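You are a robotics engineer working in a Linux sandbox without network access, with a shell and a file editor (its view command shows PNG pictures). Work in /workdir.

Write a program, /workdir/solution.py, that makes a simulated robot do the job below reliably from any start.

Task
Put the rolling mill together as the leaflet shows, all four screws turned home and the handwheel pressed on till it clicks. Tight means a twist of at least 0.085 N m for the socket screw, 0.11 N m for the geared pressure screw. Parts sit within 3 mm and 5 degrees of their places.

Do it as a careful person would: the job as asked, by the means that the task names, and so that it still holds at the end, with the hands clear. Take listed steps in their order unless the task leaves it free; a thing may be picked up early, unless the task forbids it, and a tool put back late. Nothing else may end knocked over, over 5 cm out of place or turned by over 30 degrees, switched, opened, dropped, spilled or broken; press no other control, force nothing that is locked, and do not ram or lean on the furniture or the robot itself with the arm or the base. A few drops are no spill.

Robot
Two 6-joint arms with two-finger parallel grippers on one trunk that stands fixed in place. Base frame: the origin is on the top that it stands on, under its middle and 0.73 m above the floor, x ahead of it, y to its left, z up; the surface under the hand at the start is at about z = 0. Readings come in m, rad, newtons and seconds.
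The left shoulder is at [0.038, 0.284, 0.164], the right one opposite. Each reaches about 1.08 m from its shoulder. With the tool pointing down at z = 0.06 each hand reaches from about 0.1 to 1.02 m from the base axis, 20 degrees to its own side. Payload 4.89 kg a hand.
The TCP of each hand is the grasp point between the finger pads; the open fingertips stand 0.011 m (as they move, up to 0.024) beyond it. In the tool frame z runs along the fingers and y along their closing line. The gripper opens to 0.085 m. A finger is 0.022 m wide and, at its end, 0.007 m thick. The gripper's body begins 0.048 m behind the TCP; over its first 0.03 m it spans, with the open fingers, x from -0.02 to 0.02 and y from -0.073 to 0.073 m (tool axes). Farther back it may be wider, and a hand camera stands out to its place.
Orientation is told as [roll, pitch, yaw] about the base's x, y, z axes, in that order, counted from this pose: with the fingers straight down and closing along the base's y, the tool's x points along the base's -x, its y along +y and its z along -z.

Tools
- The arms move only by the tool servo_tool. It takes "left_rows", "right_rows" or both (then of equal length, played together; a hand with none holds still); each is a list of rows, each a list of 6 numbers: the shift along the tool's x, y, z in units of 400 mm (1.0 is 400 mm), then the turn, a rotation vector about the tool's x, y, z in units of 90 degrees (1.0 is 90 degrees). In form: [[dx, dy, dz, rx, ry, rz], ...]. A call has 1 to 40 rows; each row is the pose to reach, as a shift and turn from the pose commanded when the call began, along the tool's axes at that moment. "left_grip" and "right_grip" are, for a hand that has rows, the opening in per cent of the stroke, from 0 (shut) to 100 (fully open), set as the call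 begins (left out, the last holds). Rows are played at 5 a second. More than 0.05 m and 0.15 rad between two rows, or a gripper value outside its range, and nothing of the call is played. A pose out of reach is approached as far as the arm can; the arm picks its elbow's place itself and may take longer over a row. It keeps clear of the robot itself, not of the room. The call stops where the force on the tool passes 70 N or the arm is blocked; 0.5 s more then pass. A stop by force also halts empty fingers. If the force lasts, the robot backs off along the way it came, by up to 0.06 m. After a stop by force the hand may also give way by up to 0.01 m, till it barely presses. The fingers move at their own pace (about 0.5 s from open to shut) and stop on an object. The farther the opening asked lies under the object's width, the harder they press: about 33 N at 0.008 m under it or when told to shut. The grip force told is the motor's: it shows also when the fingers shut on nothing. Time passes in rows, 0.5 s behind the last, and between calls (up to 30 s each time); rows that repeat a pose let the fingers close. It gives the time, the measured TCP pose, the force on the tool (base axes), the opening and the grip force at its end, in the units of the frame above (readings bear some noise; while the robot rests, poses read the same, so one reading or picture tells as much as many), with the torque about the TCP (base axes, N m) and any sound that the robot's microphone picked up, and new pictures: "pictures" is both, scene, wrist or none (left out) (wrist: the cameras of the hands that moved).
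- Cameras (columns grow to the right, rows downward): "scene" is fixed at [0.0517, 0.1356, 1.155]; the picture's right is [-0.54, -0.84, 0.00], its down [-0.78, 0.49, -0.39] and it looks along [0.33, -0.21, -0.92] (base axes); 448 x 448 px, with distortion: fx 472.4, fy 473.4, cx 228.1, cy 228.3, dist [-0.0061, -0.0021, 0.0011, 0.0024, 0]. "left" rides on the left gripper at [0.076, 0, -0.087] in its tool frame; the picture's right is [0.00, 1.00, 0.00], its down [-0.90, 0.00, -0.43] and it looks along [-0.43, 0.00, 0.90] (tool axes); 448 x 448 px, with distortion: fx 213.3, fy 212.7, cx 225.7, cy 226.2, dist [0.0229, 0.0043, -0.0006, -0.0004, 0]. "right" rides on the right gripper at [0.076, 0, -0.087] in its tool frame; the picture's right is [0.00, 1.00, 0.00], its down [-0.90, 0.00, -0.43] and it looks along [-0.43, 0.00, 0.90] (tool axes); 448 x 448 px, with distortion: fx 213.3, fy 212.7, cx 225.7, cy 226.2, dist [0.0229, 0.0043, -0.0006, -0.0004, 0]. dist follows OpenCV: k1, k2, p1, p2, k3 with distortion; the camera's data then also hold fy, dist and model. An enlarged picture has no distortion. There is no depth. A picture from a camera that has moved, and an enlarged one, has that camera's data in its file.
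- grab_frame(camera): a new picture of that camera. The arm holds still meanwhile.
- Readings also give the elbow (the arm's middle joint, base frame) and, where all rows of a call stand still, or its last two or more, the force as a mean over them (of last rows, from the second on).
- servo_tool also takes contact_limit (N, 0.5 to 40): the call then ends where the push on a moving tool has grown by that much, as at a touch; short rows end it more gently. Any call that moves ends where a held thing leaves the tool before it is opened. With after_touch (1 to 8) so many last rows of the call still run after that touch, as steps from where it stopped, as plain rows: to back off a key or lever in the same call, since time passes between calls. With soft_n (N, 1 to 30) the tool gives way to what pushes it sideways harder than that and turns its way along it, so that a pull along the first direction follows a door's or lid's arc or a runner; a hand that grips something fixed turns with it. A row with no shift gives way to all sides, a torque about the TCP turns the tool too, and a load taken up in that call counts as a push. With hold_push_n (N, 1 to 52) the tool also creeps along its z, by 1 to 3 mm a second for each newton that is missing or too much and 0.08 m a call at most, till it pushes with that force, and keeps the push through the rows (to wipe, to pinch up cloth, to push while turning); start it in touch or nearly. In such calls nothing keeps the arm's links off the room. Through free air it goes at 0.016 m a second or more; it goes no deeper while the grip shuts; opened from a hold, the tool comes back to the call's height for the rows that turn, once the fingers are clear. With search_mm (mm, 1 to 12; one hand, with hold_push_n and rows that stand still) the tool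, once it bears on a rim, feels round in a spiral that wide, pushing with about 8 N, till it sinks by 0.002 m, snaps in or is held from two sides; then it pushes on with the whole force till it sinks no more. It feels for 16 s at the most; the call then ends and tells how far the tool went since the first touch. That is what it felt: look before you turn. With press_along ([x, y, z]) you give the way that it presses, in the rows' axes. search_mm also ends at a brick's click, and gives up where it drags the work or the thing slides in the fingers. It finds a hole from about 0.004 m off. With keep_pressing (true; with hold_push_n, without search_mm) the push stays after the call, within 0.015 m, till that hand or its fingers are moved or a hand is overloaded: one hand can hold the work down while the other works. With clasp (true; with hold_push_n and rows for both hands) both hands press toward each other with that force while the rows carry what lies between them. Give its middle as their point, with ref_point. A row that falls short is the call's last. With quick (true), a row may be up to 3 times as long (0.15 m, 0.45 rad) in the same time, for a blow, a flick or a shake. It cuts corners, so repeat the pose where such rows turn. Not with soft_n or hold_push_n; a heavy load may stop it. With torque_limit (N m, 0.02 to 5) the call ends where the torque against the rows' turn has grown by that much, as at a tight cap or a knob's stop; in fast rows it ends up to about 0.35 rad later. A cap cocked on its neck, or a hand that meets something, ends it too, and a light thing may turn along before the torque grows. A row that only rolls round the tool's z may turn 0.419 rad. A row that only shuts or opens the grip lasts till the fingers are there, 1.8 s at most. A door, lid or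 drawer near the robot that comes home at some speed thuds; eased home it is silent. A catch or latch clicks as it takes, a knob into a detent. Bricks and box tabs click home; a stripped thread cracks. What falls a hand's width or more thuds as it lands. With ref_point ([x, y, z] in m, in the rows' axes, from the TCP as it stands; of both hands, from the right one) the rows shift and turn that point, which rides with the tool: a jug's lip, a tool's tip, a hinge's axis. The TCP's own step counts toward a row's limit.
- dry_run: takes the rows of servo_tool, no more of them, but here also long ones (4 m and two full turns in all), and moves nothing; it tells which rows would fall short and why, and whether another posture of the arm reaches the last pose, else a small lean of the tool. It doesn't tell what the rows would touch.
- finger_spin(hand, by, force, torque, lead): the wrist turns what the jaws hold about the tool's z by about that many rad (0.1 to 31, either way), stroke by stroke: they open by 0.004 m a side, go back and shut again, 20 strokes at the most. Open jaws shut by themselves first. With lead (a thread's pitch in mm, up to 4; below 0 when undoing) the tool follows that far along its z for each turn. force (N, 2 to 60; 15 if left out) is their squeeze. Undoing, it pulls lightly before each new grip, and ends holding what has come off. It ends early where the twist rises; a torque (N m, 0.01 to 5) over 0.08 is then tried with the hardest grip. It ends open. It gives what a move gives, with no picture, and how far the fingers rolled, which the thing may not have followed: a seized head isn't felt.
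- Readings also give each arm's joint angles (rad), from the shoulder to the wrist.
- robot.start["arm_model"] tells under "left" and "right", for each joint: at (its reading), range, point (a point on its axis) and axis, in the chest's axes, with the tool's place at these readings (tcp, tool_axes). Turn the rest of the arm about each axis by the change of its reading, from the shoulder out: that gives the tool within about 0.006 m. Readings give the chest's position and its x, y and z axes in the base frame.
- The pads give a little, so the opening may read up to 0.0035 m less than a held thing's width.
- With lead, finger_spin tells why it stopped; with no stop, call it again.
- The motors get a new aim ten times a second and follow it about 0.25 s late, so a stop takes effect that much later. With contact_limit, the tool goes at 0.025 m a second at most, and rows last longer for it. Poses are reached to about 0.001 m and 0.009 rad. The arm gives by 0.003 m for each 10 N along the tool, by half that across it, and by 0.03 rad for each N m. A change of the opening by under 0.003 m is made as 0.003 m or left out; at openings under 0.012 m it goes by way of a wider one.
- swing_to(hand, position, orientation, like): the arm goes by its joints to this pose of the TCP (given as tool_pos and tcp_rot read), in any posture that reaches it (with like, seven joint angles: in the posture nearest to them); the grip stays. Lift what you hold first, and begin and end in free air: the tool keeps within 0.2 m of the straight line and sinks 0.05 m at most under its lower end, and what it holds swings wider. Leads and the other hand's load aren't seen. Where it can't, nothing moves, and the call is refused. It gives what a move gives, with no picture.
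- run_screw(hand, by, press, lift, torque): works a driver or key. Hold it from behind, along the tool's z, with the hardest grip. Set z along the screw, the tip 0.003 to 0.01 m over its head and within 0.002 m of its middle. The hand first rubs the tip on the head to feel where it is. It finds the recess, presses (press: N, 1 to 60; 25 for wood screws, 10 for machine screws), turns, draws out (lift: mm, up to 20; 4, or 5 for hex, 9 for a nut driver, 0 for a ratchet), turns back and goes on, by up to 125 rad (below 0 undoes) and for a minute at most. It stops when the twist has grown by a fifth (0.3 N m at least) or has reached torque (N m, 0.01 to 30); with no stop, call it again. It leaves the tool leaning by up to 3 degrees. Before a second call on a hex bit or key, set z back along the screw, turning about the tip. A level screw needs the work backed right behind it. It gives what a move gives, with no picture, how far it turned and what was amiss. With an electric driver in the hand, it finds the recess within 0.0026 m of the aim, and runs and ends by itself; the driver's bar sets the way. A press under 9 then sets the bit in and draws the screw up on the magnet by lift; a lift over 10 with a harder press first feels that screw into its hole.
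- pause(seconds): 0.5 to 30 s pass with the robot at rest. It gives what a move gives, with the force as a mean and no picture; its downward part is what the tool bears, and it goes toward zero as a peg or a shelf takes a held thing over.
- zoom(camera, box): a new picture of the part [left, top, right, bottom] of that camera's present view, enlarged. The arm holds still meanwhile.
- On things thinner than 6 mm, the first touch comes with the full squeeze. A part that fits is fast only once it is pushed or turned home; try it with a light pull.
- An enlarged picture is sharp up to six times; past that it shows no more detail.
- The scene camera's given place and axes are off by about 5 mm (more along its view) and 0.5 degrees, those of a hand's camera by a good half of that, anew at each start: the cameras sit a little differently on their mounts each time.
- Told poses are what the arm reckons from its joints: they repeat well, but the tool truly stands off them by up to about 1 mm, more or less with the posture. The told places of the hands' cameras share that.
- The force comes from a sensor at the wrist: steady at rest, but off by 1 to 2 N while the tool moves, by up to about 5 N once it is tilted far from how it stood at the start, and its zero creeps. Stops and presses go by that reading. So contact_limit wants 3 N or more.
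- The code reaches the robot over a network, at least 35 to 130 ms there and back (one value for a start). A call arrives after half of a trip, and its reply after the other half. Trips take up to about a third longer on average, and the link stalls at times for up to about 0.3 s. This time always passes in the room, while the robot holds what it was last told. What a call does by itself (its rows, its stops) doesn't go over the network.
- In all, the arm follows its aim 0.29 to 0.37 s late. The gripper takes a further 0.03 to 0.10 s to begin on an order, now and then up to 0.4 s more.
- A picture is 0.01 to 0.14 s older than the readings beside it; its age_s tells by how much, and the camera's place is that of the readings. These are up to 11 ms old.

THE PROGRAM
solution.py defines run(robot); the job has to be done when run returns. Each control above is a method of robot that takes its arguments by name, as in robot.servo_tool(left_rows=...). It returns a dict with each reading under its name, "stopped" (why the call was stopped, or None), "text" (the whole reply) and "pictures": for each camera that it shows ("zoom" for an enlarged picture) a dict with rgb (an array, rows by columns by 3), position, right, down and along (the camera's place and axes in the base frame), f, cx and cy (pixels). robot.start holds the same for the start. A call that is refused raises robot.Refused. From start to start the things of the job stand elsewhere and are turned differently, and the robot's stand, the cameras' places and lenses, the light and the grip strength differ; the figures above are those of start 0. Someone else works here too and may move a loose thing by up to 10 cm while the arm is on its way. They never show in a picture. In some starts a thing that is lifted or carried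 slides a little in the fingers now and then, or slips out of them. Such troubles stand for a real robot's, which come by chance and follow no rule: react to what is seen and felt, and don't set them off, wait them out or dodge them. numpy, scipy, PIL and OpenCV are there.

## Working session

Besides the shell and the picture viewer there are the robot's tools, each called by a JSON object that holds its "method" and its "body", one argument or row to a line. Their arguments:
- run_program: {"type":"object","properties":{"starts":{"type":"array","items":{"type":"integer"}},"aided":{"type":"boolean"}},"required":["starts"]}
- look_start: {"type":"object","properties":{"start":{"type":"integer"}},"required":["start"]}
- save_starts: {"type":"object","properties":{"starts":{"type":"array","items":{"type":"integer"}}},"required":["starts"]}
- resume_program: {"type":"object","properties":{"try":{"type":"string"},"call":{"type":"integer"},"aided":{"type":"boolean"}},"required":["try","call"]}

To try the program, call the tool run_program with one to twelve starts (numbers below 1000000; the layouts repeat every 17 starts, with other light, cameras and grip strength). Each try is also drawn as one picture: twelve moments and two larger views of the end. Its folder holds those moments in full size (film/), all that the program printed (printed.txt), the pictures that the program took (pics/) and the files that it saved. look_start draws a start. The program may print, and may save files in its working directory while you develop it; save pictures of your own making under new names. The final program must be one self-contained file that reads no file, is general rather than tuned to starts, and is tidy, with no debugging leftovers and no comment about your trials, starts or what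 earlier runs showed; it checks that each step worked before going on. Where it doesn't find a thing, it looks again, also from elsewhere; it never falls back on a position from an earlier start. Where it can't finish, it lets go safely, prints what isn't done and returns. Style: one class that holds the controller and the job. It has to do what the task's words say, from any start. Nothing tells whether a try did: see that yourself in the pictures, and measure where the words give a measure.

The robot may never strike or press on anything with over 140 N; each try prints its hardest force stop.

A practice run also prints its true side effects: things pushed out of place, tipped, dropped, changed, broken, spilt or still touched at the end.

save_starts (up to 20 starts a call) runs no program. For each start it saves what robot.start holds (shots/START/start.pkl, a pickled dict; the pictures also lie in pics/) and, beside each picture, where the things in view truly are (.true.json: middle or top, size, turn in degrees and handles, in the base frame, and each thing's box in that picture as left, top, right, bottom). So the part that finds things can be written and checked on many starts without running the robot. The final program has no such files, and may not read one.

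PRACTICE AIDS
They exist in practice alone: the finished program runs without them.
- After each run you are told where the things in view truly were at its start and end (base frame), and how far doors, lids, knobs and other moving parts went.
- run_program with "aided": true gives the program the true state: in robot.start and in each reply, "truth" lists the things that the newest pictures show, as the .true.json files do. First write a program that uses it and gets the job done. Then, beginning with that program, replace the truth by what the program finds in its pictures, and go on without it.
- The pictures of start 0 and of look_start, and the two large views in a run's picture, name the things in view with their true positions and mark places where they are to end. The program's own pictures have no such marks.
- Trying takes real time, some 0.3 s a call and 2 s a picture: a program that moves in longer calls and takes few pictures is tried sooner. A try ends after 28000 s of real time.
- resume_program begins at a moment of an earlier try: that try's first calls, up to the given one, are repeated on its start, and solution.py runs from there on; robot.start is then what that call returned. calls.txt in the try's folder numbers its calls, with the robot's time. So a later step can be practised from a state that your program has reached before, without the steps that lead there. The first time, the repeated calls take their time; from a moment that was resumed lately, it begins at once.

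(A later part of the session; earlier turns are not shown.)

```bash
cd /workdir; for s in 51 55 61 65; do echo == $s; grep -E "SLID |FORCED|TROUBLE|FAILED|DONE|MILL|Error" runs/039_start$s/log.txt | cut -c1-150 | sed 's/ t[0-9]* r[0-9]*\]/]/' | awk '{k=$0; sub(/^\[[^]]*\]/,"",k); if(k!=p) print; p=k}' | grep -v "slipped out" | head -50; done
```

```text
== 51
[101] SLID socket screw True meant [0. 0. 0.] seen False [0. 0. 0.] true off [-69.68 -64.38  -0.67]
[155] SLID socket screw True meant [ 15.39 -36.88   0.16] seen False [ 15.39 -36.88   0.  ] true off [-13.77  33.67  -0.67]
[188] SLID block True meant [ -2.96 -29.86   0.  ] seen True [ -2.39 -24.32  -0.16] true off [ 0.17 -0.02 -0.26]
[215] SLID saddle True meant [ 26.51 -64.63   0.  ] seen True [ 25.69 -60.28   0.  ] true off [0.97 0.7  0.08]
[242] SLID bridge True meant [-2.2  -1.16  0.  ] seen True [-0.41 -0.01  0.  ] true off [ 0.72 -0.22 -0.26]
[260] FORCED bearing 0.90 [430.14  -2.84 220.32]
[291] MILL True [380.51 -38.18   9.26]
[332] TROUBLE the bearing is not where it was
[345] MILL False [377.31 -32.29  57.03]
[488] FORCED saddle 0.35 [391.27 -20.44 174.86]
[516] MILL True [276.27  20.48  15.92]
[611] FORCED short roller 0.30 [379.66 -55.32 172.78]
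[636] MILL True [377.61 -76.18 102.57]
[653] FORCED block 0.27 [394.85 -31.89 219.56]
[678] MILL False [378.19 -33.39 108.21]
[893] TROUBLE the socket screw is not where it was
[940] FORCED socket screw 0.76 [328.71 -65.16 182.38]
[967] MILL True [ 294.93 -135.24    4.66]
[1021] FORCED geared screw 0.27 [390.68 -47.06 176.72]
[1040] MILL False [378.38 -29.34 150.64]
[1122] FORCED tee 0.78 [ 402.31 -131.36  200.26]
[1145] MILL True [ 401.72 -131.79  160.18]
[1175] DONE
== 55
[106] SLID socket screw True meant [ 7.56 18.31  0.  ] seen True [ 3.52 11.49 -6.  ] true off [ 0.69  0.84 -0.64]
[130] SLID socket screw True meant [15.18 37.    0.  ] seen True [ 3.52 28.28  5.91] true off [-3.58 -3.76 -8.62]
[154] SLID block True meant [-28.1   27.92   0.  ] seen True [-27.57  26.99   0.  ] true off [ 0.84 -0.57 -0.24]
[176] SLID saddle True meant [0. 0. 0.] seen False [0. 0. 0.] true off [ 10.62 -93.41   0.26]
[196] SLID bridge True meant [-5.44 -0.03  0.  ] seen True [-0.09  0.29  0.  ] true off [ 0.97 -0.15 -0.24]
[210] FORCED bearing 0.80 [ 411.33 -187.97  176.54]
[236] MILL False [ 377.67 -229.53   51.81]
[426] TROUBLE the saddle is not where it was
[469] FORCED saddle 0.84 [ 421.04 -192.72  179.14]
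[494] MILL True [ 447.89 -143.02   15.74]
[603] FORCED short roller 0.27 [ 382.08 -255.56  172.7 ]
[628] MILL True [ 377.18 -272.47  102.08]
[647] FORCED block 0.28 [ 392.73 -222.52  167.44]
[669] MILL True [ 381.08 -230.15  129.34]
[892] FORCED socket screw 0.51 [ 323.21 -222.62  229.32]
[917] MILL True [ 306.14 -221.78    4.65]
[971] FORCED geared screw 0.74 [ 406.47 -273.09  174.24]
[995] MILL True [ 472.82 -140.19   21.24]
[1071] FORCED tee 0.69 [ 329.14 -264.93  236.82]
[1091] MILL False [ 376.88 -279.06  177.65]
[1275] TROUBLE the tee is not to be found
[1290] MILL False [ 375.88 -278.53  179.43]
[1493] TROUBLE the tee is not to be found
    raise RuntimeError(str(trouble))
RuntimeError: the tee is not to be found
[1493] FAILED 14 the tee is not to be found
[1498] DONE
== 61
[107] SLID socket screw True meant [ 5.02 11.88  0.  ] seen True [ 3.98 15.56 -0.  ] true off [1.89 0.74 0.84]
[154] SLID block True meant [-13.93 -13.95   0.  ] seen True [-12.43 -14.18   0.  ] true off [-1.67  0.46  1.24]
[173] SLID saddle True meant [0. 0. 0.] seen False [0. 0. 0.] true off [-28.07  81.46   1.74]
[197] SLID bridge True meant [ 0.05 69.92  0.  ] seen False [ 0.05 69.92  0.  ] true off [  2.73 -58.76   1.28]
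[218] FORCED bearing 0.41 [ 395.78 -311.24  162.31]
[245] MILL False [ 452.45 -236.19   30.76]
[450] FORCED saddle 0.75 [ 417.59 -301.91  231.01]
[481] MILL True [ 463.49 -307.32   17.26]
[492] TROUBLE the saddle is not where it was
[685] FORCED short roller 0.66 [ 370.15 -326.9   179.67]
[704] MILL False [ 380.22 -379.31   97.14]
[781] FORCED block 0.70 [ 414.86 -303.58  170.76]
[797] MILL False [ 378.9  -334.81  108.07]
[913] TROUBLE the guard does not go in
[963] TROUBLE the bridge is not where it was
[1036] FORCED socket screw 0.46 [ 352.56 -360.39  232.05]
[1069] MILL True [ 353.62 -408.72   45.78]
[1085] TROUBLE the socket screw is not where it was
[1152] MILL False [ 424.94 -438.32   25.41]
[1262] TROUBLE the fingers missed the socket screw
[1349] FORCED geared screw 0.95 [ 411.91 -273.96  172.51]
[1374] MILL True [ 413.13 -274.52   19.76]
[1457] FORCED tee 0.95 [ 363.61 -448.42  195.53]
[1473] MILL False [ 376.7  -377.45  174.48]
[1628] TROUBLE the tee is not to be found
[1641] MILL False [ 376.4  -378.35  174.32]
[1836] TROUBLE the tee is not to be found
    raise RuntimeError(str(trouble))
RuntimeError: the tee is not to be found
[1836] FAILED 14 the tee is not to be found
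[1840] DONE
== 65
[102] SLID socket screw True meant [-0.03 69.85  0.  ] seen False [-0.03 69.85  0.  ] true off [  0.73 -66.81   0.31]
[127] SLID socket screw True meant [-64.54 -26.83   0.  ] seen False [-64.54 -26.83   0.  ] true off [64.84 26.54  0.32]
[153] SLID block True meant [18.36  7.76  0.  ] seen True [15.39  7.23  0.  ] true off [-0.12 -0.31  0.43]
[197] SLID saddle True meant [-26.58 -64.17   0.  ] seen True [-25.81 -63.14   0.  ] true off [-0.25  0.41 -0.63]
[223] SLID bridge True meant [-7.4  18.55  0.  ] seen True [0.04 0.38 0.  ] true off [-0.35  0.36  0.43]
[241] FORCED bearing 0.12 [378.4  -32.9  160.07]
[263] MILL True [378.21 -32.77  56.5 ]
[366] TROUBLE the fingers missed the saddle
[382] FORCED saddle 0.53 [401.27  -1.79 176.07]
[408] MILL False [377.98 -31.56  74.54]
[444] TROUBLE the saddle is not where it was
[567] FORCED short roller 0.41 [364.5  -49.42 175.48]
[587] MILL False [376.39 -69.43 101.29]
[755] TROUBLE the short roller is not to be found
[770] MILL False [376.34 -69.18 100.71]
[951] TROUBLE the short roller is not to be found
    raise RuntimeError(str(trouble))
RuntimeError: the short roller is not to be found
[951] FAILED 5 the short roller is not to be found
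[967] FORCED block 0.28 [380.53 -14.12 161.74]
[998] MILL True [425.29  58.15  17.46]
[1054] TROUBLE the block does not go in
    raise RuntimeError(f"the {part_kind.name} does not go in")
RuntimeError: the block does not go in
    if s.left < 0: raise KeyError('enough')
KeyError: 'enough'
[1145] FAILED 6 'enough'
[1190] TROUBLE the block does not go in
    raise RuntimeError(f"the {part_kind.name} does not go in")
RuntimeError: the block does not go in
    if s.left < 0: raise KeyError('enough')
KeyError: 'enough'
[1333] FAILED 7 'enough'
[1417] TROUBLE the socket screw is not where it was
[1468] FORCED socket screw 0.90 [330.98 -92.94 224.64]
[1512] MILL True [458.97  49.06   5.54]
[1524] TROUBLE the socket screw is not where it was
    raise RuntimeError(f"the {part.kind.name} is not where it was")
RuntimeError: the socket screw is not where it was
    if s.left < 0: raise KeyError('enough')
KeyError: 'enough'
[1581] FAILED 10 'enough'
[1597] FORCED geared screw 0.60 [371.78 -75.96 236.73]
[1616] MILL False [379.48 -33.32 149.88]
[1720] FORCED tee 0.32 [395.06 -86.03 232.03]
[1740] MILL False [378.62 -76.17 175.35]
[1864] TROUBLE the fingers find no hold on the tee
[1904] DONE
```

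```bash
cd /workdir && cat build.sh && ls foot tools src && cat tools/cfg.json && wc -l src/* && cat foot/full.py
```

```text
#!/bin/bash
# build.sh FOOTER  -> solution.py
cd /workdir; cat src/[0-9]*.py > solution.py; cat "$1" >> solution.py; python -c "
import importlib.util as u; s=u.spec_from_file_location('s','/workdir/solution.py'); m=u.module_from_spec(s); s.loader.exec_module(m)"
foot:
a.py
b.py
carry.py
dabmap.py
drops.py
full.py
mix.py
slip.py
sock.py
survey.py

src:
10_geom.py
15_pictures.py
20_arm.py
30_parts.py
35_finding.py
40_posing.py
50_control.py
60_look.py
62_close.py
65_survey.py
70_handle.py
75_drive.py
80_job.py

tools:
__pycache__
base0.py
cfg.json
crop.py
det.py
det2.sh
dettest.py
dev.py
ed.py
exload.py
exshow.py
extest.py
kin.py
mc.py
mc2.sh
meas.py
mock.py
mock2.sh
mont.py
off.py
plan2.sh
plantest.py
showlog.py
spot.py
surv.py
why.py
why2.py
why3.py
{"near":1,"slide":["socket screw","block","saddle","bridge"],"drop":["bearing","saddle","short roller","block","socket screw","geared screw","tee"],"steps":[0,1,2,3,4,5,6,7,8,9,10,12,14]}
   223 src/10_geom.py
   130 src/15_pictures.py
   150 src/20_arm.py
   296 src/30_parts.py
   226 src/35_finding.py
   122 src/40_posing.py
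   190 src/50_control.py
    89 src/60_look.py
   122 src/62_close.py
   184 src/65_survey.py
   333 src/70_handle.py
   126 src/75_drive.py
   134 src/80_job.py
  2325 total


def run(robot):
    import sys, traceback, json
    sys.path.insert(0, '/workdir/tools')
    import dev
    cfg = json.load(open('/workdir/tools/cfg.json'))
    m = dev.attach(globals())(robot, cfg.get('ck'))
    k = 0
    try:
        if not cfg.get('ck'):
            m.survey(); m.next = 0; m.checkpoint('0')
        for k in range(m.next, cfg.get('last', 16)):
            m.log('STEP', k, LEAFLET_ORDER[k][0])
            m.step(*LEAFLET_ORDER[k]); m.next = k + 1; m.checkpoint(str(k + 1))
        m.withdraw(); m.log('DONE'); print('done', getattr(m, 'troubles', 0))
    except Exception as e:
        traceback.print_exc(file=m.logf); print('failed', k, str(e)[:80])
```

```bash
cd /workdir && echo '{}' > tools/cfg.json && cat src/80_job.py src/70_handle.py
```

```text
    # ------------------------------------------------------------ the job

    def fetch(self, name, seat):
        """Takes a part of this kind in a grasp that can bring it to the seat, by way of a free place if need be."""
        plans = [(self.plan(part, seat), part) for part in self.named(name, "loose")]
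        parts = [part for _, part in sorted(plans, key=lambda plan: plan[0].cost if plan[0] else 99)]
        for freeing, part in itertools.product((False, True), parts):
            for _ in range(5):
                chosen = self.take(part, seat)
                if chosen and chosen.put is None:
                    return part, chosen
                if chosen:
                    self.put_down(chosen.put)
                elif not (freeing and (self.clear_round(part, seat) or self.slide_out(part))):
                    break
        self.barred = {hand: [] for hand in HANDS}
        self.trim_clutter()
        raise RuntimeError(f"the fingers find no hold on the {name}")

    def clear_round(self, part, seat):
        """Moves a loose neighbour that keeps the fingers from the part to a free place; tells whether there was one."""
        near = [t for t in self.things if t is not part and t.state == "loose" and t.kind.name != "wheel"
                and norm(middle(t) - middle(part)) < t.kind.radius + 0.12]
        near.sort(key=lambda t: norm((middle(t) - middle(part))[:2]) - t.kind.radius)
        everything = self.things
        for count, other in enumerate(near[:3], 1):
            self.things = [t for t in everything if not any(t is gone for gone in near[:count])]
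            helps, self.things = self.choose(part, seat), everything
            if helps and (chosen := self.take(other, None)):
                self.put_down(chosen.put)
                return True
        return False

    def mount(self, name, seat):
        """Brings a part of this kind to the seat and lets go of it there."""
        part, chosen = self.fetch(name, seat)
        hand = chosen.hand
        self.insert(part, seat, chosen)
        self.let_go(self.held.width + 8.5)
        part.state = "mounted"
        self.set_frame(self.frame.pose)
        away = -self.aims[hand][:3, 2] if name == "wheel" else Z
        self.glide(hand, shift(*away * 0.03) @ self.aims[hand], 10)
        self.glide(hand, shift(*away * 0.04) @ self.aims[hand])
        return part

    def on_seat(self, name, seat):
        """The part that is at this seat already, or None."""
        for part in self.named(name, "loose", "mounted"):
            way, place = self.way_in(part.kind), self.frame.pose @ seat
            off = middle(part) - apply(place, part.kind.centre)
            aside = off - way * np.clip(off @ way, 0, (part.kind.proud + 4) * MM)
            if norm(aside) < 0.004 and difference(part.kind, part.pose, shift(*off) @ place) < 0.025:
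                if part.state == "loose":
                    part.state, part.seat, part.hand = "mounted", seat, self.hand_for(middle(part))
                return part
        return None

    def fasten(self, part):
        """Makes sure that a part sits on its seat, turning or pressing it home where it has to be."""
        name, proud = part.kind.name, part.kind.proud
        if not self.stands_within(part, 2.2 + 3 * (proud > 0) + proud + 6 * (name == "wheel")):
            part.state = "lost"
            raise RuntimeError(f"the {name} is not on its seat")
        if part.kind.thread and not (self.drive(part) and self.stands_within(part, 2.2)):
            raise RuntimeError(f"the {name} is not turned home")
        if name == "wheel":
            self.press_wheel(part)
            if not (self.stands_within(part, 2.2) and self.clicked):
                raise RuntimeError("the wheel has not clicked on")
        if name == "bridge":
            self.things = [t for t in self.things if t is not part]
            self.frame.kind = KINDS["bridged frame"]

    def recover(self):
        """After a mishap: lifts the hands clear and puts back what is held."""
        for hand in HANDS:
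            self.aims[hand] = self.tool(hand)
            if self.tool(hand)[2, 3] < 0.25:
                self.glide(hand, shift(z=0.03) @ self.aims[hand], 15)
        if self.held:
            self.barred[self.held.hand].append(self.held.taken.tool)
            self.put_down(self.held.taken)

    def step(self, name, seat):
        """One step of the leaflet, tried again after a mishap."""
        trouble, self.clicked = None, False
        self.barred = {hand: [] for hand in HANDS}
        for _ in range(8):
            try:
                if trouble:
                    self.recover()
                for part in self.things:
                    if part.state == "lost" and (part.kind.name == name or part.hand):
                        self.search(part)
                return self.fasten(self.on_seat(name, seat) or self.mount(name, seat))
            except (RuntimeError, self.robot.Refused) as error:
                self.report(error)
                if "not to be found" in str(error) and str(error) == str(trouble):
                    break
                trouble = error
        raise RuntimeError(str(trouble))

    def report(self, trouble):
        print("trying again:", trouble)

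    def withdraw(self):
        """Lets go of what is still held, on whatever lies below it, and parks the hands."""
        if self.held:
            with contextlib.suppress(RuntimeError, self.robot.Refused):
                self.recover()
        if self.held:
            hand = self.held.hand
            with contextlib.suppress(RuntimeError):
                self.glide(hand, shift(z=self.table - self.tool(hand)[2, 3]) @ self.tool(hand), 4)
                self.let_go(self.held.width + 10)
            self.glide(hand, self.aims[hand] @ shift(z=-0.06), 10)
        for hand in HANDS:
            with contextlib.suppress(RuntimeError, self.robot.Refused):
                self.travel(hand, min(PARKING[hand], key=lambda place: apart(self.tool(hand), place)))

    def assemble(self):
        """The whole job, in the leaflet's order."""
        done = 0
        try:
            self.survey()
            for name, seat in LEAFLET_ORDER:
                self.step(name, seat)
                done += 1
        except (RuntimeError, self.robot.Refused) as error:
            print(f"Stopped: {error}. Not fitted: {', '.join(name for name, _ in LEAFLET_ORDER[done:])}.")
        else:
            print("The rolling mill is put together.")
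        self.withdraw()
    # ------------------------------------------------------------ choosing a grasp

    def room_along(self, world, hand, path, width):
        """The least clearance at these poses, up to 8 mm; once it is too little, the rest is not looked at."""
        room = 0.008
        for tool in path:
            if room > 0.8 * MM:
                room = min(room, self.clearance(world, hand, tool, width, enough=0.008))
        return room

    def pickings(self, world, hand, part_kind, pose, grasp):
        """The best way to take a part at this pose with this grasp, or None."""
        now, pose, options = joints(hand, self.tool(hand)), levelled(part_kind, pose), []
        for symmetry in part_kind.symmetries:
            tool = pose @ symmetry @ grasp.pose
            over_table = tool[2, 2] < -0.3 and (gripper(grasp.width).points @ tool[2, :3]).min() + tool[2, 3] > self.table + 0.9 * MM
            q = joints(hand, tool, 0.1) if over_table else None
            if q is not None and joints(hand, tool @ shift(z=-STAND_OFF), 0.1) is not None:
                cost = grasp.cost + 3 * (1 + tool[2, 2]) + 0.1 * np.abs(q - now).max() + 4 * max(0.0, q[2] - 2.45)
                options.append((cost, tool))
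        best = None
        for cost, tool in sorted(options, key=lambda o: o[0]):
            if best and best.cost <= cost:
                break
            if any(apart(tool, bad) < 0.02 for bad in self.barred[hand]):
                continue
            shut = self.clearance(world, hand, tool, grasp.width, enough=0.008)
            path = [tool @ shift(z=-d) for d in (0.0, 0.015, 0.04, 0.07, STAND_OFF)] + [shift(z=0.04) @ tool]
            for spare in (20, 12, 7):
                opening = min(grasp.width + spare, 85)
                room = min(shut, self.room_along(world, hand, path, opening)) if shut > 0.8 * MM else shut
                total = cost + 0.03 * (20 - spare) + 3 * (1 - room / 0.008) ** 2
                if room > 0.8 * MM and (not best or total < best.cost):
                    best = Record(cost=total, hand=hand, grasp=grasp, tool=tool, opening=opening, put=None)
                if room > 0.006:
                    break
        return best

    def placings(self, world, hand, part_kind, seat, grasp):
        """The best way to bring a part held with this grasp to its seat, or None."""
        best, way = None, self.way_in(part_kind)
        for symmetry in part_kind.symmetries:
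            tool = self.frame.pose @ seat @ symmetry @ grasp.pose
            q = joints(hand, tool, 0.15)
            if tool[2, 2] > -0.2 or q is None:
                continue
            cost = 2 * (1 + tool[2, 2]) - tool[2, 0] + 0.05 * abs(q[5]) + 0.3 * abs(q[4] - PI / 2) \
                + 0.3 * max(0.0, q[3] - 2.5) + 4 * max(0.0, q[2] - 2.45)
            if best and best.cost <= cost:
                continue
            short, opening = self.lowest(world, hand, tool, way, grasp.width, part_kind), grasp.width + 7
            if short is None:
                continue
            path = [shift(*way * d * MM) @ tool for d in np.linspace(short, part_kind.free + 15, 5)]
            path += [path[-1] @ shift(z=-0.05)] + [path[0] @ shift(z=-d) for d in (0.03, 0.07) if part_kind.name == "wheel"]
            room = self.room_along(world, hand, path[1:], opening)
            cost += 0.05 * short + (1 - room / 0.008) ** 2
            if room > 1.2 * MM and (not best or cost < best.cost):
                best = Record(cost=cost, tool=tool, short=short)
        return best

    def lowest(self, world, hand, tool, way, width, part_kind):
        """How many mm short of the seat the hand has to stop to keep clear of the mill, or None."""
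        first = part_kind.proud if part_kind.thread else 0.0
        for short in np.arange(first, max(first, part_kind.drop) + 0.1, 1.0):
            pose = shift(*way * short * MM) @ tool
            if all(self.clearance(world, hand, pose, w, enough=0.003) > 1.5 * MM for w in (width, width + 7)):
                return short
        return None

    def way_in(self, part_kind):
        """The direction from a part's seat back to where it comes from."""
        return self.frame.pose[:3, :3] @ (-Y if part_kind.name == "wheel" else Z)

    def plan(self, part, seat, hands=HANDS, pose=None):
        """The best hand and grasp that take the part straight to its seat, or None."""
        world, best = self.scenery(part), None
        for hand, grasp in itertools.product(hands, [g for g in part.kind.grasps if g.mounts]):
            pick = self.pickings(world, hand, part.kind, part.pose if pose is None else pose, grasp)
            if pick and (not best or pick.cost < best.cost):
                pick.place = self.placings(world, hand, part.kind, seat, grasp)
                if pick.place:
                    pick.cost += pick.place.cost + 1.5 * (self.cameras[hand].frame is None)
                    best = pick if not best or pick.cost < best.cost else best
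        return best

    def detour(self, part, seat, hands=HANDS, pose=None, below=9):
        """The best hand and grasp that set the part down on a free place from where it can be brought on, or None."""
        world, part_kind, spots = self.scenery(part), part.kind, self.free_spots(part)
        in_vain = set()
        for station in (station for station in stations(part_kind.name) if station.level < below):
            picks, options = [], []
            for hold, hand in itertools.product(station.holds, hands):
                if len(picks) == 8 or (id(hold.grasp), hand) in in_vain:
                    continue
                if pick := self.pickings(world, hand, part_kind, part.pose if pose is None else pose, hold.grasp):
                    pick.cost += hold.cost - hold.grasp.cost + 1.5 * (self.cameras[hand].frame is None)
                    pick.offset = hold.offset
                    picks.append(pick)
                else:
                    in_vain.add((id(hold.grasp), hand))
            picks.sort(key=lambda pick: pick.cost)
            for (rank, spot), yaw in itertools.product(enumerate(spots), np.arange(8) * PI / 4):
                there = turn("z", yaw) @ station.rest
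                there = shift(*spot - apply(there, part_kind.centre) * [1, 1, 0]) @ there
                for pick in picks:
                    if put := self.pickings(world, pick.hand, part_kind, there @ pick.offset, pick.grasp):
                        options.append((pick.cost + put.cost + 0.3 * rank, there, pick, put))
                        break
            for _, there, pick, pick.put in sorted(options, key=lambda o: o[0])[:16 if pose is None else 4]:
                if seat is None or (self.detour(part, seat, HANDS, there, station.level) if station.level
                                    else self.plan(part, seat, pose=there)):
                    return pick
        return None

    def choose(self, part, seat, hand=None):
        """How to take the part: straight to its seat if it has one and that can be done, by preference with this hand."""
        hands = [[hand], [OTHER[hand]]] if hand else [HANDS]
        ways = (way(part, seat, some) for way in (self.plan, self.detour)[seat is None:] for some in hands)
        return next(filter(None, ways), None)

    def free_spots(self, part, count=3):
        """Places on the bare table near the frame with room all round, the best first."""
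        grid = np.array([(x, y, self.table) for x in np.arange(0.2, 0.62, 0.02)
                         for y in self.frame.pose[1, 3] + np.arange(-0.36, 0.37, 0.02)])
        world = self.scenery(part)
        room = np.min([distances(world, grid + h * Z).min(0) - spread for h, spread in ((0, 0), (0.12, 0.03))]
                      + [[cv2.pointPolygonTest(np.float32(self.outline), spot[:2], True) for spot in grid]], axis=0)
        merit = np.minimum(room - part.kind.radius, 0.06) - 0.05 * norm(grid - self.frame.pose[:3, 3], axis=1)
        spots = []
        for spot in grid[np.argsort(-merit)][:150]:
            if all(norm(spot - s) > 0.07 for s in spots):
                spots.append(spot)
        return spots[:count]

    # ------------------------------------------------------------ taking and putting

    def take(self, part, seat):
        """Looks at the part from close by and grips it for its way to the seat; returns how, or None."""
        pics, chosen = [], self.choose(part, seat)
        for _ in range(10):
            hand = chosen.hand if chosen else pics[0].hand if pics else self.hand_for(middle(part))
            self.use(hand)
            pics = [pic for pic in pics if pic.hand == hand]
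            over = [chosen.tool @ shift(z=-STAND_OFF)] if chosen else []
            if len(pics) > 1 and (not chosen or apart(self.tool(hand), over[0]) < 0.04):
                break
            if chosen and abs(self.width(hand) - chosen.opening) > 3:
                self.fingers(hand, chosen.opening)
            self.look_round(hand, part, pics, over)
            if chosen:
                if not self.travel(hand, chosen.tool @ shift(z=-STAND_OFF), [chosen.tool, shift(z=0.04) @ chosen.tool]):
                    self.barred[hand].append(chosen.tool)
                    chosen = self.choose(part, seat, hand)
                    continue
                pics.append(self.close_up(hand, part))
            if not self.examine(hand, part, pics):
                part.state = "lost"
                raise RuntimeError(f"the {part.kind.name} is not where it was")
            chosen = self.choose(part, seat, hand)
        else:
            chosen = None
        if chosen:
            self.grip(part, chosen)
        return chosen

    def reach_round(self, part, chosen):
        """Lowers the open fingers round the part, stepping aside where they touch a neighbour; tells whether they got there."""
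        hand, tool, world = chosen.hand, chosen.tool, self.scenery(part)
        self.glide(hand, tool @ shift(z=-0.06))
        for _ in range(3):
            if self.glide(hand, tool @ shift(z=-0.004), 6):
                self.glide(hand, tool, 6, 0.002)
                return True
            self.glide(hand, self.aims[hand] @ shift(z=-0.004))
            step = max((at(*1.2 * way) for way in (X, -X, Y, -Y)),
                       key=lambda s: self.clearance(world, hand, tool @ s @ shift(z=-0.007), chosen.opening, enough=0.006))
            tool = tool @ step
            self.glide(hand, self.aims[hand] @ step, 6)
        return False

    def feel_ground(self, hand, tool, room):
        """Touches what should lie so far under the fingertips and comes back as high over it; returns the shift."""
        correction = np.eye(4)
        if room < 0.005:
            if not self.glide(hand, shift(z=-room - 0.004) @ tool, 3, 0.001):
                correction = shift(z=np.clip(self.tool(hand)[2, 3] + room - tool[2, 3], -3 * MM, MM))
            self.glide(hand, correction @ tool)
        return correction

    def grip(self, part, chosen):
        hand, tool, width = chosen.hand, chosen.tool, chosen.grasp.width
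        if abs(self.width(hand) - chosen.opening) > 3:
            self.fingers(hand, chosen.opening)
        arrived, small = self.reach_round(part, chosen), part.kind.radius < 0.02
        if arrived and small:
            low = [tip for tip in apply(tool, gripper(chosen.opening).points) if tip[2] < self.table + 0.012]
            correction = self.feel_ground(hand, tool, min((tip[2] - self.support(tip) for tip in low), default=1.0))
            tool, part.pose = correction @ tool, correction @ part.pose
        if arrived:
            self.fingers(hand, 0)
        # A small part may swing round as the fingers shut, which does no harm if it is only to be set down again.
        least = 3 if small and chosen.put else max(width - 4.5, 3)
        if not arrived or not least < self.width(hand) < width + 3:
            self.fingers(hand, chosen.opening)
            self.glide(hand, self.tool(hand) @ shift(z=-STAND_OFF))
            self.barred[hand].append(tool)
            raise RuntimeError(f"the fingers missed the {part.kind.name}")
        part.hand, slip = hand, untwist(inv(self.tool(hand)) @ tool) * [1, 0, 1, 0, 1, 0]
        self.held = Record(hand=hand, part=part, grasp=chosen.grasp, width=self.width(hand), nominal=inv(tool) @ part.pose,
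                           grip=twist(slip) @ inv(tool) @ part.pose, taken=chosen)
        self.glide(hand, shift(z=0.04) @ self.aims[hand], stride=0.01)

    def let_go(self, width):
        hand, self.held = self.held.hand, None
        self.fingers(hand, width)

    def put_down(self, put):
        """Sets the held part down, with the tool where it would be to take it from there."""
        hand, part = self.held.hand, self.held.part
        tool = put.tool @ self.held.nominal @ inv(self.held.grip)
        if not self.travel(hand, shift(z=0.04) @ tool, [tool]):
            raise RuntimeError(f"no way to put the {part.kind.name} down")
        if self.glide(hand, shift(z=0.003) @ tool, 5):
            self.glide(hand, shift(z=-0.002) @ tool, 3, 0.001)
        part.pose = put.tool @ self.held.nominal
        self.let_go(put.opening)
        self.glide(hand, self.aims[hand] @ shift(z=-0.06), stride=0.01)

    def ways_out(self, part):
        """Shifts along the table that bring a hemmed-in part further into the open, the best first."""
        world, centre, spot = self.scenery(part), middle(part), self.free_spots(part, 1)[0]
        column = [[*centre[:2], self.support(centre) + height] for height in (0.025, 0.07, 0.13)]

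        def openness(move):
            room = np.minimum(distances(world, column + move).min(0), self.wall - centre[0] - move[0])
            return np.minimum(room, [0.025, 0.06, 0.09]).sum() - 0.15 * norm(centre + move - spot) - 0.05 * norm(move)

        def free(move):
            return gap(gather([(part.kind.bulk, shift(*move + 0.002 * Z) @ part.pose)]), world, 0.002)

        moves = [apply(turn("z", angle), length * X) for angle in np.arange(16) * PI / 8 for length in (0.02, 0.04, 0.07)]
        least = min(free(0 * X), MM) - 0.6 * MM
        return [move for move in sorted(moves, key=openness, reverse=True) if openness(move) > openness(0 * X)
                and all(free(move * share) > least for share in np.linspace(0.1, 1, 7))]

    def touchings(self, hand, part):
        """Poses in which the shut fingertips lie on top of the part with a level edge, the most upright first."""
        world, bulk, found = self.scenery(part), gather([(part.kind.bulk, part.pose)]), []
        spread = (bulk.points - middle(part)) * [1, 1, 0]
        lengthwise = np.linalg.svd(spread, full_matrices=False)[2][0]
        tilts = [np.eye(4)] + [turn(axis, angle) for angle in (0.35, -0.35, 0.7, -0.7, 1.0, -1.0) for axis in "xy"]
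        for tilt, yaw, share in itertools.product(tilts, np.arange(12) * PI / 6, (0, 0.6, -0.6)):
            tool = turn("z", yaw) @ DOWN @ tilt
            points = apply(tool, gripper(0).points)
            edge = points[points[:, 2] < points[:, 2].min() + 0.1 * MM].mean(0)
            target = middle(part) + share * (spread @ lengthwise).max() * lengthwise
            tool = shift(*[*target[:2], bulk.points[:, 2].max() + MM] - edge) @ tool
            if joints(hand, tool, 0.15) is None or any(apart(tool, bad) < 0.02 for bad in self.barred[hand]):
                continue
            for _ in range(3):
                tool = shift(z=-gap(gather([(gripper(0), tool)]), bulk, 0.02)) @ tool
            room = self.room_along(world, hand, [tool, shift(z=0.01) @ tool] + [tool @ shift(z=-d) for d in (0.04, STAND_OFF)], 0)
            if room > 2 * MM and gap(gather([(gripper(0), tool)]), bulk, 0.02) < MM:
                found.append((2 * (1 + tool[2, 2]) + 0.5 * abs(share) + 2 * (1 - room / 0.008) ** 2, tool))
        return [tool for _, tool in sorted(found, key=lambda f: f[0])]

    def slide_out(self, part):
        """Drags a part that the fingers can't get round into the open with their tips; tells whether they could."""
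        world, moves, first = self.scenery(part), self.ways_out(part), self.hand_for(middle(part))
        for hand in (first, OTHER[first]) if moves else ():
            self.use(hand)
            for move, tool in itertools.product(moves[:12], self.touchings(hand, part)[:12]):
                over, path = shift(z=0.006) @ tool, [shift(*move * share) @ tool for share in (0.3, 0.6, 1.0)]
                if self.room_along(world, hand, path + [path[-1] @ shift(z=-0.05)], 0) < 2 * MM:
                    continue
                self.fingers(hand, 0)
                if self.travel(hand, over @ shift(z=-0.06), [over, path[-1]]):
                    self.barred[hand].append(tool)
                    touches = not (self.glide(hand, over, 4) and self.glide(hand, shift(z=-0.004) @ tool, 3, 0.001))
                    if touches and apart(self.tool(hand), tool) < 0.007:
                        self.glide(hand, shift(z=-1.5 * MM) @ self.aims[hand])
                        start = self.aims[hand]
                        self.glide(hand, shift(*move) @ start, 12, 0.004)
                        part.pose = shift(*(self.aims[hand] - start)[:3, 3] * [1, 1, 0]) @ part.pose
                    self.glide(hand, shift(z=0.006) @ self.aims[hand] @ shift(z=-0.05))
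                    return True
        return False

    def dab(self, hand, above, inside):
        """Dabs the held part at its opening, a little further aside each time; the shift at which it went in, or None."""
        way = (above - inside)[:3, 3] / norm((above - inside)[:3, 3])
        forward = cross(above[:3, 1], way)
        forward = forward / norm(forward) if norm(forward) > 0.3 else above[:3, 0]
        for along, across in DABS:
            aside = shift(*forward * along + cross(way, forward) * across)
            if not self.glide(hand, aside @ above, 6):
                break
            if self.glide(hand, aside @ inside, 4, 0.001):
                return aside
            self.glide(hand, aside @ above)
        return None

    def insert(self, part, seat, chosen):
        """Brings the held part to its seat, or as near to it as the fingers can."""
        hand, part_kind = chosen.hand, part.kind
        way = self.way_in(part_kind)
        place = self.placings(self.scenery(), hand, part_kind, seat, chosen.grasp)
        if place is None:
            raise RuntimeError(f"no room at the seat of the {part_kind.name}")
        part.seat = inv(self.frame.pose) @ place.tool @ self.held.nominal

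        def tool_at(distance):
            return shift(*way * distance * MM) @ self.frame.pose @ part.seat @ inv(self.held.grip)

        def left():
            return (self.tool(hand) - tool_at(place.short))[:3, 3] @ way / MM

        if not self.travel(hand, tool_at(part_kind.free + 15), [tool_at(place.short)]):
            raise RuntimeError(f"no way to the seat of the {part_kind.name}")
        for _ in range(3):
            self.aim(hand)
            if self.clearance(self.scenery(), hand, tool_at(place.short), self.held.width + 7, enough=0.003) < 0:
                raise RuntimeError(f"the {part_kind.name} has slid too far in the fingers")
            self.glide(hand, tool_at(part_kind.free + 8), 10)
            aside = self.dab(hand, tool_at(part_kind.entry + 2.5), tool_at(part_kind.entry - 5))
            if aside is not None and self.glide(hand, aside @ tool_at(place.short + min(3, left())), 8):
                touches = place.short == 0 or part_kind.drop == 0
                self.glide(hand, shift(*-way * (left() + 2.5 * touches) * MM) @ self.aims[hand], 5, 0.001)
            if left() < 2.5:
                return
            self.glide(hand, shift(*way * (part_kind.free + 15 - place.short - left()) * MM) @ self.aims[hand], 20)
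        raise RuntimeError(f"the {part_kind.name} does not go in")
```

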